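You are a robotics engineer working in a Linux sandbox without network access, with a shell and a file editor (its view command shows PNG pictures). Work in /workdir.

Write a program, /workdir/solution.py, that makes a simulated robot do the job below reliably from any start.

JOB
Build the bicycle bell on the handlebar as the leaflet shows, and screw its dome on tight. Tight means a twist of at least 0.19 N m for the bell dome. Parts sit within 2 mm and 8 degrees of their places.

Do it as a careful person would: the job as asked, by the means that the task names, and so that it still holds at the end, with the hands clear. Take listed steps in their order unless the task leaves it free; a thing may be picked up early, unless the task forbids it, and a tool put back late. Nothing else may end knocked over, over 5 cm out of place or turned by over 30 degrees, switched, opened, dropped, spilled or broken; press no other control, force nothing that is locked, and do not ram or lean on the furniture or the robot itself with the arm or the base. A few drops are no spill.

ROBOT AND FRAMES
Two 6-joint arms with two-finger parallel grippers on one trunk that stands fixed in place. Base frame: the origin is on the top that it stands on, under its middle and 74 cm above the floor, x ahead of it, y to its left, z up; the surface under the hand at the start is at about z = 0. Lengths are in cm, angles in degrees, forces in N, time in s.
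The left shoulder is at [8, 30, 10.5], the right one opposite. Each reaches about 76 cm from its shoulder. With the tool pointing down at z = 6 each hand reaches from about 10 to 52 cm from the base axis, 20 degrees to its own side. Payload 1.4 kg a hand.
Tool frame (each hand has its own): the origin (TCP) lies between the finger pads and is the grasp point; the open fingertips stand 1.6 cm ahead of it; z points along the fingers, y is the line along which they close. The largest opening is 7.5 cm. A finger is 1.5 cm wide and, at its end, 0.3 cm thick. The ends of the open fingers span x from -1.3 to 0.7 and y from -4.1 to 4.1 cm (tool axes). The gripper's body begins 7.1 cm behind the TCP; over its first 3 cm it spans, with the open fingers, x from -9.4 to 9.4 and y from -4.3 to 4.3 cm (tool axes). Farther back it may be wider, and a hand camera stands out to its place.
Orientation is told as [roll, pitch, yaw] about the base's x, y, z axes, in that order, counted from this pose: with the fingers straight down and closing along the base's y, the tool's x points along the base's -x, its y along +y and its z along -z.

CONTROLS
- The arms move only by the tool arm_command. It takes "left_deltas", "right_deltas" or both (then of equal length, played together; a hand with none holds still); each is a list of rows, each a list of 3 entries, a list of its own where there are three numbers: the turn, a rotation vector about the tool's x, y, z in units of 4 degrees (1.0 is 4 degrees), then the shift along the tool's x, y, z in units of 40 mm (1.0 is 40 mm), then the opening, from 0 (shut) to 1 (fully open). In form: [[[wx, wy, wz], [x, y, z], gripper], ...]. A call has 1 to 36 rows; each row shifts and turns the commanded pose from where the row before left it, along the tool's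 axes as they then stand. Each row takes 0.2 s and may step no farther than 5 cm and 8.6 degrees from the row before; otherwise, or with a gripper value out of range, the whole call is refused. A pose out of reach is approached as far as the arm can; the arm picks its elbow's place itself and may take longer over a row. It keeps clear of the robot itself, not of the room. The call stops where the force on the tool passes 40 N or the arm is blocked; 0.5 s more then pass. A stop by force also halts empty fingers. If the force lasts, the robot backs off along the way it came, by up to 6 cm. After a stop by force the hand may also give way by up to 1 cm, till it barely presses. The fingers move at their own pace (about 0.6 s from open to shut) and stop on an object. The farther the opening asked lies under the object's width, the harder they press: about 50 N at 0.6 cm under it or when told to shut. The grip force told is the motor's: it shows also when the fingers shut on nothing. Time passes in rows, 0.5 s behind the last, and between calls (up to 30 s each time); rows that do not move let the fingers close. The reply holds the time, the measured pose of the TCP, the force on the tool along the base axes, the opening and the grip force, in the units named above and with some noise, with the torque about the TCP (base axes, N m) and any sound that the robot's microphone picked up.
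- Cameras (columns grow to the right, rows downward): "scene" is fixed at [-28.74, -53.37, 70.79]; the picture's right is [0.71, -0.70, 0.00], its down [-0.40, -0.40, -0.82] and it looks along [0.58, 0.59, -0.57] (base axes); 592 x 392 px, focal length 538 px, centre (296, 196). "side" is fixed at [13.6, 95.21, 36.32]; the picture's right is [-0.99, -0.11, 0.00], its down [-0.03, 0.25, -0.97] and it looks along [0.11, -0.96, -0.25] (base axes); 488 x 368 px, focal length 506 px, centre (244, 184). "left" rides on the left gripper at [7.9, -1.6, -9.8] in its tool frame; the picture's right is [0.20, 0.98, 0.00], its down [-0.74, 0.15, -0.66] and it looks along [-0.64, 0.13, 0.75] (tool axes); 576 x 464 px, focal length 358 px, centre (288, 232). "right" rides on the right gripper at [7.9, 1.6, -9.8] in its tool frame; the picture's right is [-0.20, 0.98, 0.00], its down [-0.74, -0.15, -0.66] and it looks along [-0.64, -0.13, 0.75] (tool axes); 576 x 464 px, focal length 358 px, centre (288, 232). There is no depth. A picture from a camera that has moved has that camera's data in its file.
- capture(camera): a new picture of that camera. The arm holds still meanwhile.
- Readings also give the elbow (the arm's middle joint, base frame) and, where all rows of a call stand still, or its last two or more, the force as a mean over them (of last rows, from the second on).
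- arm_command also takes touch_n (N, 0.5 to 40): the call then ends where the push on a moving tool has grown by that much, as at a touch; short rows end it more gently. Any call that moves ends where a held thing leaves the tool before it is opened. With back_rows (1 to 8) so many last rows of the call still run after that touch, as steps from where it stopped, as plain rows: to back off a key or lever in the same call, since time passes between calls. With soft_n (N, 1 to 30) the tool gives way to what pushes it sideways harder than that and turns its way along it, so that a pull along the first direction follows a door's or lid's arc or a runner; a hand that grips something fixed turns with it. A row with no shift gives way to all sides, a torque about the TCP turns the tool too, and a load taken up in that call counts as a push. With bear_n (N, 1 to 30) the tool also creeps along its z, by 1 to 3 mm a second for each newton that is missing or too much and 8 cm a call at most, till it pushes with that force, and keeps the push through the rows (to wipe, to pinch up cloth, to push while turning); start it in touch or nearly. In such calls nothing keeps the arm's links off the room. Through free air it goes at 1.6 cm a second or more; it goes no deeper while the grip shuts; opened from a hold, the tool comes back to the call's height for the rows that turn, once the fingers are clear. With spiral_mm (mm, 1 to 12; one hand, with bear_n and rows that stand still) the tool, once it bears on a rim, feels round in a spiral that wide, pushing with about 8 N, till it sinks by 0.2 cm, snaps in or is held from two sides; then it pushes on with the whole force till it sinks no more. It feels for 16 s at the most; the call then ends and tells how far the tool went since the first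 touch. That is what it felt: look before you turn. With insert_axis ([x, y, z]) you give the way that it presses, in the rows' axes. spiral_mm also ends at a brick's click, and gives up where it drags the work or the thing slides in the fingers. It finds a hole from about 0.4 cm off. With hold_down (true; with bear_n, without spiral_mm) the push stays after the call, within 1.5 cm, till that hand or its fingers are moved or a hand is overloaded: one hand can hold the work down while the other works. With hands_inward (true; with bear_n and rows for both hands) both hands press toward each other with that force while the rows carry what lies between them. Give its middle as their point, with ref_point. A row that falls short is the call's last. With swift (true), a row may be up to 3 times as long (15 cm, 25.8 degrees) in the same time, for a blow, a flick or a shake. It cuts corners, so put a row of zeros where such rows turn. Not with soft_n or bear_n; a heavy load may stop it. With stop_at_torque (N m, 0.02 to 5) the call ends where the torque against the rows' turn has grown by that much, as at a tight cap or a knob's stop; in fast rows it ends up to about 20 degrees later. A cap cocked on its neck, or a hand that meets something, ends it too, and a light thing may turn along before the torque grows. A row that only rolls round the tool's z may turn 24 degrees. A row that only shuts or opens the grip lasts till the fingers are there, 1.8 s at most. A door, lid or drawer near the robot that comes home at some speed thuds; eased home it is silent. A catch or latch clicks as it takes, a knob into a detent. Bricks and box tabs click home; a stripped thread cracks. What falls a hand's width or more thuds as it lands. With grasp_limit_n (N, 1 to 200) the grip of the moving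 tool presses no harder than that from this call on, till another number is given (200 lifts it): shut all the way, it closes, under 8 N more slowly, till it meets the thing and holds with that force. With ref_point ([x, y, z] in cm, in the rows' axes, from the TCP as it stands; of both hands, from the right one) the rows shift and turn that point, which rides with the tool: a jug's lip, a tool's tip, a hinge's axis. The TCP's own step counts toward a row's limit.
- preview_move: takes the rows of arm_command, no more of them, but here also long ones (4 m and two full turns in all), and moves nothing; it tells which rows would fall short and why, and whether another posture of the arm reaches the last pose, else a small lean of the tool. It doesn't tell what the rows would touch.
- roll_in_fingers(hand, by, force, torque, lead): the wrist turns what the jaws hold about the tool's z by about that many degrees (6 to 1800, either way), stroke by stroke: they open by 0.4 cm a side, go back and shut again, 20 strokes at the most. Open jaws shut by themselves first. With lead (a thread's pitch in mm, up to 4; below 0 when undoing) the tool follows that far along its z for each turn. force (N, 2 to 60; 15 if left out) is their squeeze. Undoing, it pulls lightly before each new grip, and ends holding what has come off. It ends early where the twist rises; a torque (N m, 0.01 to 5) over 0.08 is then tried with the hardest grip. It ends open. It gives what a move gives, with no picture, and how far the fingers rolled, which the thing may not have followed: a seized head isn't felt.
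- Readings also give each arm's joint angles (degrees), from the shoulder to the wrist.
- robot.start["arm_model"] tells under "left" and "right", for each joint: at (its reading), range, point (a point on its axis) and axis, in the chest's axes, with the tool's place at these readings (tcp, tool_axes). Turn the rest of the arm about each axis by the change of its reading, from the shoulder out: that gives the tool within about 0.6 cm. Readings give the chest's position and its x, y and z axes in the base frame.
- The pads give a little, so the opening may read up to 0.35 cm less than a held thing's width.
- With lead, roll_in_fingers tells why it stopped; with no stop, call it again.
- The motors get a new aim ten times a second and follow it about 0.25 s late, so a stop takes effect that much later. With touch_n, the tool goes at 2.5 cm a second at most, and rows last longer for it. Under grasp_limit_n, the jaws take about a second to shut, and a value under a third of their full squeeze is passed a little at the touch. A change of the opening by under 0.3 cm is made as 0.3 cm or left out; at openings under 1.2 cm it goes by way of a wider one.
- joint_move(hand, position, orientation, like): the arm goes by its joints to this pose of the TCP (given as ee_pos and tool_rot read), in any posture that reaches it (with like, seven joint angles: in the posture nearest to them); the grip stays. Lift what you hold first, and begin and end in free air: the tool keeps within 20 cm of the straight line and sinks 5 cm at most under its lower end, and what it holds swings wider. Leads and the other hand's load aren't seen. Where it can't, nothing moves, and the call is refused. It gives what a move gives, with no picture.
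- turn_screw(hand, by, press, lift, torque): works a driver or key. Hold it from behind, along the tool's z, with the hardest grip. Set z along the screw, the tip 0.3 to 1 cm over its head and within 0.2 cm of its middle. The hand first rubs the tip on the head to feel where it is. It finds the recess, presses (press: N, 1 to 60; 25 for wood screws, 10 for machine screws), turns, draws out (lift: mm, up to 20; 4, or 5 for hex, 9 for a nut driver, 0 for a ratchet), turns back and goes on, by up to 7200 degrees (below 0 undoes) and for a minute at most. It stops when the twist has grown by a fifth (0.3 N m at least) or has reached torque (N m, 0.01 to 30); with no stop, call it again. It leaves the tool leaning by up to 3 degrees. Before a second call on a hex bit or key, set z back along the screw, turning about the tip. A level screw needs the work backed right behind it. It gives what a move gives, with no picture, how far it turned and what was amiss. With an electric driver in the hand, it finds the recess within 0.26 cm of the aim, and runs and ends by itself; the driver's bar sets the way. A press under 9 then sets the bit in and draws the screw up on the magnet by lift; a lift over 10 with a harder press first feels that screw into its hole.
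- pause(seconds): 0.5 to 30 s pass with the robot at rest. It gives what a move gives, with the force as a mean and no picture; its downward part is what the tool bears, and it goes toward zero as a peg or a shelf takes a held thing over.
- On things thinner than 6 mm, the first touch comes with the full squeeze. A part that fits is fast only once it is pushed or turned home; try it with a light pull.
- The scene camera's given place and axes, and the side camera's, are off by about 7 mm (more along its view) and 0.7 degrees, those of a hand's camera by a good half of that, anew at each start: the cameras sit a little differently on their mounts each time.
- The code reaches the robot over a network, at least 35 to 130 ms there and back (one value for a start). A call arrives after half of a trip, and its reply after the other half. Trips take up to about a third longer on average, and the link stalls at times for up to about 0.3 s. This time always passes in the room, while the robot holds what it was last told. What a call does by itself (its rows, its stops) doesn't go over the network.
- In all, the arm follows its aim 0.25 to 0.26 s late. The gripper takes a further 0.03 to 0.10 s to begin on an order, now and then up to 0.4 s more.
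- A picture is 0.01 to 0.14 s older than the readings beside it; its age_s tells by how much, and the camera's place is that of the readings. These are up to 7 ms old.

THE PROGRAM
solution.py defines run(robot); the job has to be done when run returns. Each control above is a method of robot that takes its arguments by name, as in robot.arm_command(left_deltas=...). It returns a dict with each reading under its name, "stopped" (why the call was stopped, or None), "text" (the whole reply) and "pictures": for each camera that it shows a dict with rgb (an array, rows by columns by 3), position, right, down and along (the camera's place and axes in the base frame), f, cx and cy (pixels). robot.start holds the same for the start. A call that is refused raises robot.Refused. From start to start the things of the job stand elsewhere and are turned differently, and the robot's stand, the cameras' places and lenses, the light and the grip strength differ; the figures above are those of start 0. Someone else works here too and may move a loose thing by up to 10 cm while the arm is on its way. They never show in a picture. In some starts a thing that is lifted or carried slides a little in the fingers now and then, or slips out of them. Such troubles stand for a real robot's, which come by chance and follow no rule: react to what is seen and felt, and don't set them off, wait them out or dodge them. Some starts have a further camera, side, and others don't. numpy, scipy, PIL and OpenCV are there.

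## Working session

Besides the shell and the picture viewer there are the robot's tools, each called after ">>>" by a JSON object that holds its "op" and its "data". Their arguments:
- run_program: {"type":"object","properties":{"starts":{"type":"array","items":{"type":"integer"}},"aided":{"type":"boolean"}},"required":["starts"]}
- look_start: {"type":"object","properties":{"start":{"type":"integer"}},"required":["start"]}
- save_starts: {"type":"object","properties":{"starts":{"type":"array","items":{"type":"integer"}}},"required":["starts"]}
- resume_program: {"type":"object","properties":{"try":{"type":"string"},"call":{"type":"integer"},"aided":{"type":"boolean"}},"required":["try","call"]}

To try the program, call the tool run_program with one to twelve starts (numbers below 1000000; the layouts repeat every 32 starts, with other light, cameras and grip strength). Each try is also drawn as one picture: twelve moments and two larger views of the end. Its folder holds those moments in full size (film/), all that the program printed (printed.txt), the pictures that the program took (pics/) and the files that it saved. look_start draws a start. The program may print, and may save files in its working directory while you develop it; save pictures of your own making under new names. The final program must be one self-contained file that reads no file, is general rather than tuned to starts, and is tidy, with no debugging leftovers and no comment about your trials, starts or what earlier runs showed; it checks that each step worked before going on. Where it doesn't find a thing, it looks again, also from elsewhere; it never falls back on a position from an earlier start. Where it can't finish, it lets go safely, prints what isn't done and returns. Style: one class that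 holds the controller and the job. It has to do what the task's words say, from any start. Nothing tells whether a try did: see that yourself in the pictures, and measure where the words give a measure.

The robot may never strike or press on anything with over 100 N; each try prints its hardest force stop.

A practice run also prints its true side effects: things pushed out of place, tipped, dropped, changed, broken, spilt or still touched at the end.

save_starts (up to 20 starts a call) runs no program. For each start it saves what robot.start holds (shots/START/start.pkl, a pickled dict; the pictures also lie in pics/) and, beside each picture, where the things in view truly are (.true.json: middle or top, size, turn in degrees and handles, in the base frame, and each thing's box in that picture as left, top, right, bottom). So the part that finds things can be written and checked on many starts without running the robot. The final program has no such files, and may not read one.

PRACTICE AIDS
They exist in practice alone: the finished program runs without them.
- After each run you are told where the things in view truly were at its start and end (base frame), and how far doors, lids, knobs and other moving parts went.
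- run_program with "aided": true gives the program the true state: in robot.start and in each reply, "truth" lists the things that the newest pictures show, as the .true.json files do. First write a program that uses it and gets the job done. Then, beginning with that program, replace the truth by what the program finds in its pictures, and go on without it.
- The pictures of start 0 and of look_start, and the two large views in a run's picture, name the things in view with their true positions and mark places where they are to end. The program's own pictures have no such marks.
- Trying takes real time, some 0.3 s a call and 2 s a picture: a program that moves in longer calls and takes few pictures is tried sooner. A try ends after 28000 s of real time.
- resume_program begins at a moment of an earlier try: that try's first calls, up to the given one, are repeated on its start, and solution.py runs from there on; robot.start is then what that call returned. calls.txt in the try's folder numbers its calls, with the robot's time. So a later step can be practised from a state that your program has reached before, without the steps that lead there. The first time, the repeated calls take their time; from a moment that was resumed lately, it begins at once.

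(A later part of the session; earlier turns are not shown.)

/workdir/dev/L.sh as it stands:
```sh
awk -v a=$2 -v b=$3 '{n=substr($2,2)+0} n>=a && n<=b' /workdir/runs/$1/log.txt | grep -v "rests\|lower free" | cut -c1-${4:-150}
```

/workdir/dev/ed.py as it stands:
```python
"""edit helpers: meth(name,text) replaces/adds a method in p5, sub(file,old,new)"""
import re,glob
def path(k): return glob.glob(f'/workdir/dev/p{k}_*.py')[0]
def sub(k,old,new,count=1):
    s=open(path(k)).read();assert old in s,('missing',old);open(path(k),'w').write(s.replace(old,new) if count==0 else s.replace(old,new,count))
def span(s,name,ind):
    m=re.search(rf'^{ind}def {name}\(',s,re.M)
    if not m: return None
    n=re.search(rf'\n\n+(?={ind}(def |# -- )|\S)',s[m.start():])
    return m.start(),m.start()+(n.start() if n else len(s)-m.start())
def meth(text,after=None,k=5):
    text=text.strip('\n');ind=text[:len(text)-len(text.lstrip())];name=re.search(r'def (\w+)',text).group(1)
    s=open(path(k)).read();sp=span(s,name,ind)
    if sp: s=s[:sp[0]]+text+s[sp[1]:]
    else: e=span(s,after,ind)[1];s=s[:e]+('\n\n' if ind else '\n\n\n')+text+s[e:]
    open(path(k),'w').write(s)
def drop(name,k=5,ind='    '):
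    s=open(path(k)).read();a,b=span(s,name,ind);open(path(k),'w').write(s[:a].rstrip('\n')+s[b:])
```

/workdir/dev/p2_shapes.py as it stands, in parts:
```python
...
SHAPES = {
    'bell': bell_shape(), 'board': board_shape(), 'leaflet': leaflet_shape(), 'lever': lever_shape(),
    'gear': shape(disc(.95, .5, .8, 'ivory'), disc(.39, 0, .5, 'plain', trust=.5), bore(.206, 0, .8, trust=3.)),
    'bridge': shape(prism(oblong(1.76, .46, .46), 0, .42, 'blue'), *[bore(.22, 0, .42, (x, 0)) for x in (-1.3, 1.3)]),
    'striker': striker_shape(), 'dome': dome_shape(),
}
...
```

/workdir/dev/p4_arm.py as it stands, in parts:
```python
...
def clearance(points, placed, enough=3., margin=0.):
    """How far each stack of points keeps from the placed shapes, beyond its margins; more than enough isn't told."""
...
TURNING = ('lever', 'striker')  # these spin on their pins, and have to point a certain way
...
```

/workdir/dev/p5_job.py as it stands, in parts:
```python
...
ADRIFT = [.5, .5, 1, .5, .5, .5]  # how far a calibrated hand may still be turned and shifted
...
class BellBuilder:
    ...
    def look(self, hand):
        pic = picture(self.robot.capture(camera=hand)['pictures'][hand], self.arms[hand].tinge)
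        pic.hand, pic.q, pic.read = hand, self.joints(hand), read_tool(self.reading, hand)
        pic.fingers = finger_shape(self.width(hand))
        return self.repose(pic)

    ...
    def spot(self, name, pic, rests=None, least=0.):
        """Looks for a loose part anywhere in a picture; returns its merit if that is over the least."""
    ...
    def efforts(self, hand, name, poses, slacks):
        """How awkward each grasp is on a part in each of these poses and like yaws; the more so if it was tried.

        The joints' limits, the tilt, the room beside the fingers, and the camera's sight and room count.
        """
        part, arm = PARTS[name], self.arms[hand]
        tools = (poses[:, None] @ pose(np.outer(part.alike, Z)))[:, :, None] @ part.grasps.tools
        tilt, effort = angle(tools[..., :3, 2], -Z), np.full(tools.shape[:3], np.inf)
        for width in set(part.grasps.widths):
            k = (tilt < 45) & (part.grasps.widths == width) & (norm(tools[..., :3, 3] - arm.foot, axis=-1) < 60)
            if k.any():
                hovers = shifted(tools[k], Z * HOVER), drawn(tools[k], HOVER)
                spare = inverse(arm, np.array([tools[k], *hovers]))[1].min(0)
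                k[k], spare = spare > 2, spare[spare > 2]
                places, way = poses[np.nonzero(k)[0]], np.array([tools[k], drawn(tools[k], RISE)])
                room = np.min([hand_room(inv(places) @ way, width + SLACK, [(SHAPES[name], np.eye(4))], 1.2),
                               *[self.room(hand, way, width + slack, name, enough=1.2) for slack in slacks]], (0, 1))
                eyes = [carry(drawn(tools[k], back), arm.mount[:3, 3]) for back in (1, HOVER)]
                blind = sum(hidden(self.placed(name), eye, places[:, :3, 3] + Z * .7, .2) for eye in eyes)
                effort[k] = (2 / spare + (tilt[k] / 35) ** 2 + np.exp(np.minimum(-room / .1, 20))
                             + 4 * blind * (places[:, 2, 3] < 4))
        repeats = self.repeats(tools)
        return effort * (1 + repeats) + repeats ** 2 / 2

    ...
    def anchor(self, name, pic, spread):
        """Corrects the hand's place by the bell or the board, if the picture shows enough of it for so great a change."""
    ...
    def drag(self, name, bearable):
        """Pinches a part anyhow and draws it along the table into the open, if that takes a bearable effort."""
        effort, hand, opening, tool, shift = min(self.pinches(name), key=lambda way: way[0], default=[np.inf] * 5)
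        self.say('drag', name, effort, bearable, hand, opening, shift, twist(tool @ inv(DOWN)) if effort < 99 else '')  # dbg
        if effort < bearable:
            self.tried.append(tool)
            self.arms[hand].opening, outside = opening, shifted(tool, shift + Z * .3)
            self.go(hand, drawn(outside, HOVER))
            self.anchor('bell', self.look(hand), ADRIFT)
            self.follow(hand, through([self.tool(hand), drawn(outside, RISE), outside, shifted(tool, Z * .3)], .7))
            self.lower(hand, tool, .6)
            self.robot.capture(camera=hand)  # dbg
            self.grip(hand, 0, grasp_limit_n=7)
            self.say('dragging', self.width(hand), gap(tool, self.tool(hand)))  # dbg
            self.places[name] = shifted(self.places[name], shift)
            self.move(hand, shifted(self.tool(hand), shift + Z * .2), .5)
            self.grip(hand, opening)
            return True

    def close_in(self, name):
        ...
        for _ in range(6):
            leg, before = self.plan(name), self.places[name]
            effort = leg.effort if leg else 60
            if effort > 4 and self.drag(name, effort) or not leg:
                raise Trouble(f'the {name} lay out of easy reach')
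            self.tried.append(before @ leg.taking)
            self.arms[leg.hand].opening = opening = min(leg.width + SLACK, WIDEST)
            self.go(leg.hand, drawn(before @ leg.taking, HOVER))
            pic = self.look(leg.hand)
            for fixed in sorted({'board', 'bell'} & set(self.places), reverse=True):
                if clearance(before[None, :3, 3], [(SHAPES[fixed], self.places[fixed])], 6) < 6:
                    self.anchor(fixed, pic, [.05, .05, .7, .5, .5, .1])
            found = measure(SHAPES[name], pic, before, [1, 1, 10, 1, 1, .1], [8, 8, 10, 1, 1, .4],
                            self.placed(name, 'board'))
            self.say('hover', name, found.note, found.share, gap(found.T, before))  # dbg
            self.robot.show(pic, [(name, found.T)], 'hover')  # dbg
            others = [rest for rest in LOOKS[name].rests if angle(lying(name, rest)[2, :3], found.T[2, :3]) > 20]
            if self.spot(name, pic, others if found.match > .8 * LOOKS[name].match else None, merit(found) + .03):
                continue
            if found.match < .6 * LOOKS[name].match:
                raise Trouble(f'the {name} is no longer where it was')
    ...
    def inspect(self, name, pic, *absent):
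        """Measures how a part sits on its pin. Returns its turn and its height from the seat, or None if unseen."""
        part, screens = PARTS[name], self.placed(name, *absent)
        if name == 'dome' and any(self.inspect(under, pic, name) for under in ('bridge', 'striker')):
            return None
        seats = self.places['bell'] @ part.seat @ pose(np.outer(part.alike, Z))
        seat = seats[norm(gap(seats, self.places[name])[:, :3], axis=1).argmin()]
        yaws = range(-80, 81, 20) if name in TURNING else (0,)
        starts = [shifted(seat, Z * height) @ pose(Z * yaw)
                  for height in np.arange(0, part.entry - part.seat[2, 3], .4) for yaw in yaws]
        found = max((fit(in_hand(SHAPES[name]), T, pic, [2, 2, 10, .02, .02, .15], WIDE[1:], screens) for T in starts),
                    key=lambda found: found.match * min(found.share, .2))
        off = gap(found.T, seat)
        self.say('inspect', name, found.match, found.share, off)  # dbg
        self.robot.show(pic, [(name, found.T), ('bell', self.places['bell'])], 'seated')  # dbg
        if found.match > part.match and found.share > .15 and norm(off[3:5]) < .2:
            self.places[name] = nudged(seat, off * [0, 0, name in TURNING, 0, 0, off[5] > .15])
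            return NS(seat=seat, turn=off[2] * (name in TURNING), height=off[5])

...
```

View /tmp/a.png

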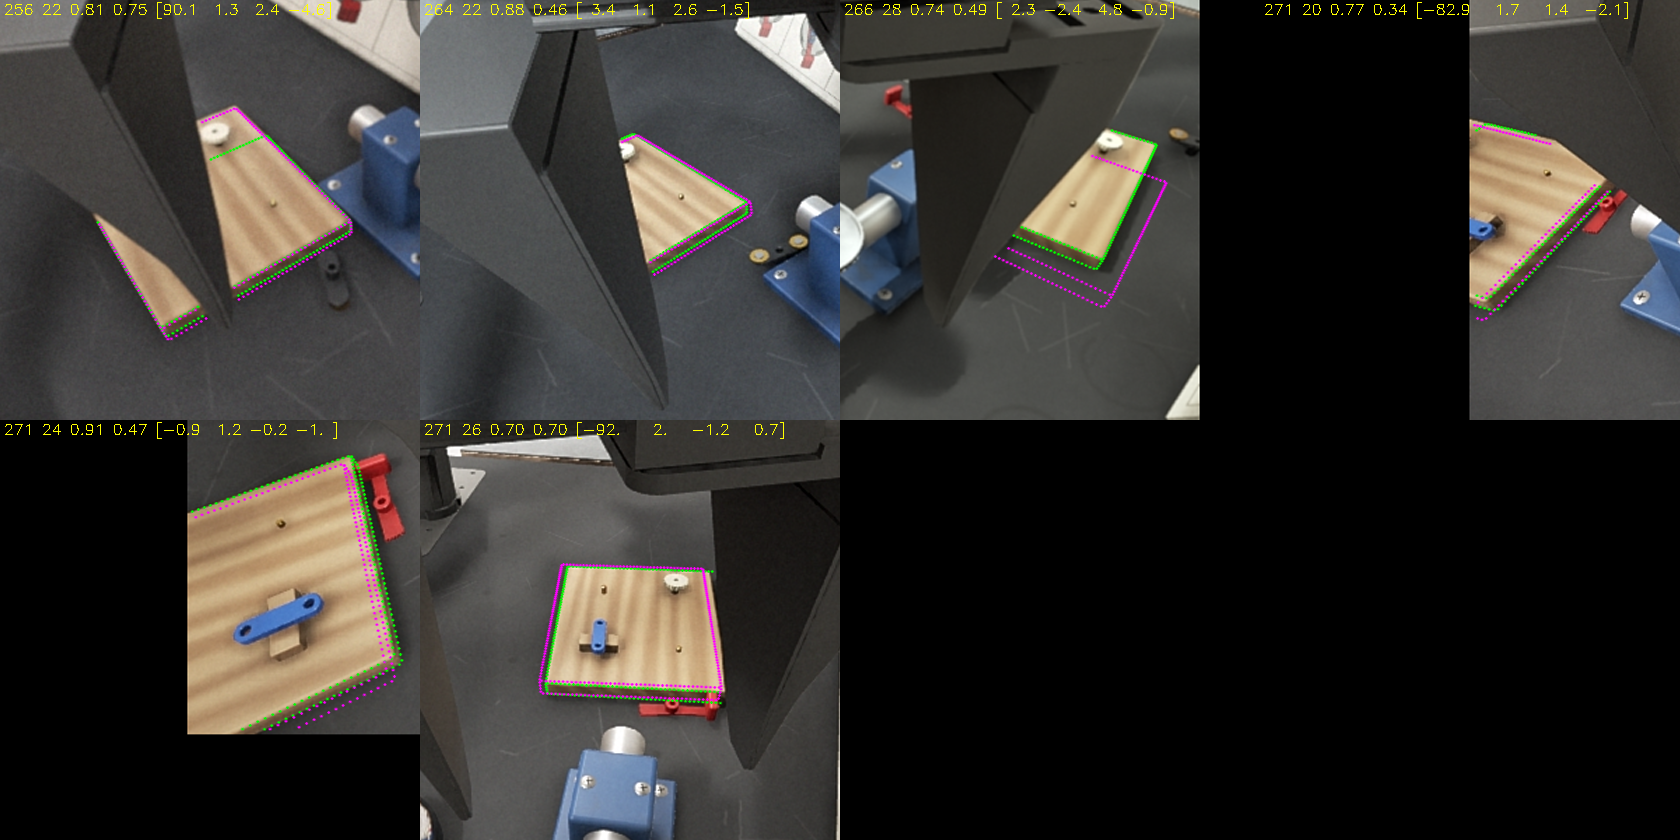

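```bash
cd /workdir/dev; cat > ed43.py <<'E'
from ed import *
meth('''
    def view_near(self, hand, place):
        """Takes a picture, and corrects the hand's place by the board and the bell where they are near a place."""
        pic, spread = self.look(hand), [.05, .05, .7, .5, .5, .1]
        for name in ('board', 'bell'):
            known = self.places.get(name)
            if known is not None and clearance(place[None, :3, 3], [(SHAPES[name], known)], 6) < 6:
                if not self.anchor(name, pic, spread) and name == 'board':  # it may have been moved
                    del self.places[name]
                    self.spot(name, pic)
                    self.places.setdefault(name, known)
        return pic
''',after='anchor')
sub(5,'''            pic = self.look(leg.hand)
            for fixed in sorted({'board', 'bell'} & set(self.places), reverse=True):
                if clearance(before[None, :3, 3], [(SHAPES[fixed], self.places[fixed])], 6) < 6:
                    self.anchor(fixed, pic, [.05, .05, .7, .5, .5, .1])
''','''            pic = self.view_near(leg.hand, before)
''')
sub(5,"            self.anchor('bell', self.look(hand), ADRIFT)\n            self.follow","            self.view_near(hand, tool)\n            self.follow")
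sub(5,'''        if found.match > part.match and found.share > .15 and norm(off[3:5]) < .2:
''','''        is_possible = norm(off[3:5]) < .2 and (name == 'dome' or off[5] > -.25) and (name in TURNING or abs(off[2]) < 4)
        if found.match > part.match and found.share > .15 and is_possible:
''')
sub(5,"k[k], spare = spare > 2, spare[spare > 2]","k[k], spare = spare > 3, spare[spare > 3] - 1.5")
E
python ed43.py; sh L.sh 039_start263 543 730 150 | grep -v "== check\|line up\|release\|true TRUE\|anchor\|inspect\|hold " | head -70
```

```text
 822.2 #543 grip 3.35 55.0
 822.2 #543 off [-0.    0.15 -0.   -0.05  0.   -0.06]
 823.9 #544 TROUBLE the bridge has slipped out of the fingers
 824.7 #546 astray bridge 0.83 0.95 [  1.41 -21.53 112.23  -0.68  -0.27   0.36]
 824.7 #546 == take_off bridge
 824.7 #546 plan bridge right stop 1 total 2.3 efforts 1.26 1.03 pick [12.08 -4.42 22.53 28.75 -6.61  9.4 ] put [ -9.17   4.14 131.08  28.41  -5.3    
 832.6 #548 hover bridge [ 0.87  0.88 -1.51  0.39 -0.67  0.03  0.01 -0.05] 0.9 [-0.03  0.08 -0.55  0.07  0.01 -0.08]
 832.6 #548 no touch
 836.0 #550 close bridge [0.88 0.89] 0.96 [-0.01  0.13  0.01 -0.08  0.02 -0.  ]
 839.7 #554 lower bears [ 0.1   0.28 -0.07  0.01 -0.07 -0.33] 0.48 4.3
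 840.5 #555 TROUBLE a finger has come down on something by the bridge
 843.4 #558 astray bridge 0.88 0.89 [ -0.85 -17.95 110.91  -0.64  -0.26   0.29]
 843.4 #558 == take_off bridge
 843.4 #558 plan bridge right stop 1 total 2.0 efforts 1.23 0.77 pick [ 9.46 -7.54 20.4  28.6  -6.6   9.49] put [ -4.58   2.07 131.28  28.48  -5.37   
 849.9 #560 hover bridge [ 0.86  0.89  1.26  0.66  0.97  0.03  0.02 -0.05] 0.92 [ 0.26  0.16 -0.08  0.13  0.05 -0.17]
 849.9 #560 no touch
 853.2 #562 close bridge [0.71 0.8 ] 0.95 [ 4.83  2.47  3.87 -0.17  0.01 -0.01]
 856.1 #565 lower bears [ 0.    0.    0.14  0.03 -0.03 -0.45] 0.41 4.4
 856.9 #566 TROUBLE a finger has come down on something by the bridge
 859.8 #569 astray bridge 0.88 0.88 [ -0.63 -19.13 111.15  -0.65  -0.26   0.32]
 859.8 #569 == take_off bridge
 859.8 #569 plan bridge right stop 1 total 3.64 efforts 1.84 1.8 pick [ 13.86 -27.85  18.82  28.16  -6.78   9.33] put [ 18.31  -8.28 130.3   28.8   -5
 869.9 #571 hover bridge [ 0.76  0.89  3.24  2.17  6.16  0.1   0.06 -0.09] 0.55 [ 3.08  3.4   1.89  0.39  0.21 -0.43]
 869.9 #571 plan bridge right stop 3 total 8.29 efforts 4.83 1.44 pick [ 11.89  -4.44 -68.97  29.31  -7.36   8.76] put [ 2.62 -9.77 29.92 18.29 -6.55 
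 869.9 #571 drag bridge inf 4.83 inf inf inf 
 879.2 #573 hover bridge [ 0.85  0.86  0.97 -1.35 -0.32 -0.01  0.04  0.11] 0.88 [-0.93 -0.97  0.71 -0.28 -0.22  0.16]
 879.2 #573 no touch
 882.1 #575 close bridge [0.83 0.84] 0.91 [-0.28 -0.25  0.29 -0.04  0.09  0.  ]
 884.1 #577 lower bears [ 0.18 -0.15  0.03  0.04  0.11 -0.49] 0.21 4.8
 885.0 #578 TROUBLE a finger has come down on something by the bridge
 887.8 #581 astray bridge 0.53 1.0 [ -2.32  -9.92 114.8   -0.75  -0.3    0.87]
 894.9 #583 astray bridge 0.6 0.98 [ -1.22 -14.46 113.94  -0.73  -0.33   0.59]
 900.5 #585 astray bridge 0.84 0.8 [  1.85 -18.93 112.54  -0.61  -0.31   0.19]
 900.5 #585 == take_off bridge
 900.5 #585 plan bridge right stop 1 total 5.46 efforts 4.05 1.41 pick [10.01  1.38 22.91 28.88 -6.54  9.41] put [-13.74   6.21 130.76  28.35  -5.23  
 900.5 #585 drag bridge 3.6 4.05 right 2.76 [ 3.5  -6.06  0.  ] [  9.94  17.23 -59.43  29.77  -8.05   9.16]
 930.5 #595 lower bears [-0.27  0.24  0.06  0.03 -0.04  0.36] 0.76 3.8
 937.1 #598 dragging 1.3 [ 0.31 -0.63 -0.43  0.34  0.09  0.29]
 941.7 #600 TROUBLE the bridge lay out of easy reach
1128.1 #668 astray bridge 0.89 0.81 [  7.28 -13.11 105.85  -0.89  -0.44   0.22]
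1128.1 #668 == take_off bridge
1128.1 #668 plan bridge right stop 3 total 6.02 efforts 2.56 1.44 pick [  5.68  -1.9  -75.51  28.76  -7.67   9.09] put [ 2.62 -9.77 29.92 18.29 -6.55 
1143.3 #670 hover bridge [ 0.84  0.87 -2.28  0.75  0.28  0.01 -0.06 -0.15] 0.93 [-1.44  0.36 -1.25  0.02  0.06  0.  ]
1143.3 #670 no touch
1146.2 #672 close bridge [0.81 0.82] 0.9 [-0.44 -0.07  0.42 -0.1   0.15  0.  ]
1152.5 #679 lower bears [ 0.03  0.03  0.02  0.    0.02 -0.14] 0.52 5.2
1154.4 #681 grip 0.81 54.4
1154.4 #681 off [0.   0.44 0.   0.02 0.   0.14]
1165.3 #687 lower bears [-0.04  0.13 -0.19  0.06  0.04 -0.79] 0.34 4.0
1168.8 #692 == advance bridge
1168.8 #692 plan bridge right stop 1 total 1.27 efforts 0.52 0.75 pick [ -2.37  -1.24 105.41  17.33  -6.98   1.78] put [  4.58  -2.07 131.28  28.6   -
1175.8 #694 hover bridge [ 0.49  0.64  0.64 16.98  5.24 -0.1   0.02 -0.09] 1.0 [ 3.21 16.87 21.49 -0.14 -0.12 -0.12]
1175.8 #694 plan bridge right stop 1 total 2.72 efforts 1.96 0.77 pick [  7.83  12.05 127.29  17.55  -6.98   2.03] put [ -4.58   2.07 131.28  28.48  -
1181.6 #696 hover bridge [ 0.83  0.89  3.88 -6.9  -3.9   0.02  0.02 -0.01] 1.0 [ 0.28 -0.44  0.29 -0.13 -0.57 -0.04]
1189.8 #703 lower bears [-0.36  0.58 -0.05 -0.   -0.18 -0.19] 0.63 5.9
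1190.6 #704 touch [0.   0.   0.06] -0.19 drift [0.   0.   0.   0.   0.   0.01]
1191.8 #706 close bridge [0.7  0.82] 1.0 [  3.64 -11.88  -5.72   0.25  -0.05  -0.02]
1198.5 #713 grip 2.59 0.0
1198.5 #713 TROUBLE the fingers missed the bridge
1204.4 #717 spotted bridge 0.89 1.0 [ 2.57 -0.5  34.42 18.26 -7.36  0.03]
1204.4 #719 grasp seated lever right 0.2 0.89
```

```bash
cd /workdir; ls dev | head -100; wc -l dev/p*.py; df -h /workdir | tail -1
```

```text
L.sh
__pycache__
a1.pkl
a1.py
a2.py
a3.py
bak029
bak032
bak033
bak034
bak036
bak037
base.pkl
base.py
base2.pkl
big0.pkl
big1.pkl
build.py
cal
calls.py
crops.py
data.py
e40.py
e41.py
e42.py
e_dome.py
e_dome2.py
e_drop.py
e_meet.py
e_prev.py
e_res.py
e_survey.py
e_touch.py
ed.py
ed35.py
ed36.py
ed37.py
ed38.py
ed39.py
ed40.py
ed41.py
ed42.py
ed43.py
f1.py
f2.py
f3.py
fitshapes.py
full.py
g1.py
g10.py
g11.py
g12.py
g13.py
g14.py
g15.py
g16.py
g17.py
g18.py
g19.py
g2.py
g20.py
g3.py
g4.py
g5.py
g6.py
g7.py
g8.py
g9.py
geo.py
h1.py
h2.py
kin.py
l1.py
l2.py
l3.py
lib.py
logged.py
m1.py
m_base.py
m_base2.py
m_dome.py
m_fing.py
m_fing2.py
m_parts.py
m_scene.py
m_scene2.py
matches.pkl
mont.py
mounts.pkl
o.txt
o0.txt
o1.txt
p1_geometry.py
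p2_shapes.py
p3_vision.py
p4_arm.py
p5_job.py
par.sh
py
res.sh
   139 dev/p1_geometry.py
   122 dev/p2_shapes.py
   251 dev/p3_vision.py
   193 dev/p4_arm.py
  1207 dev/p5_job.py
  1912 total
/dev/vda        252G   27G   55G  33% /
```

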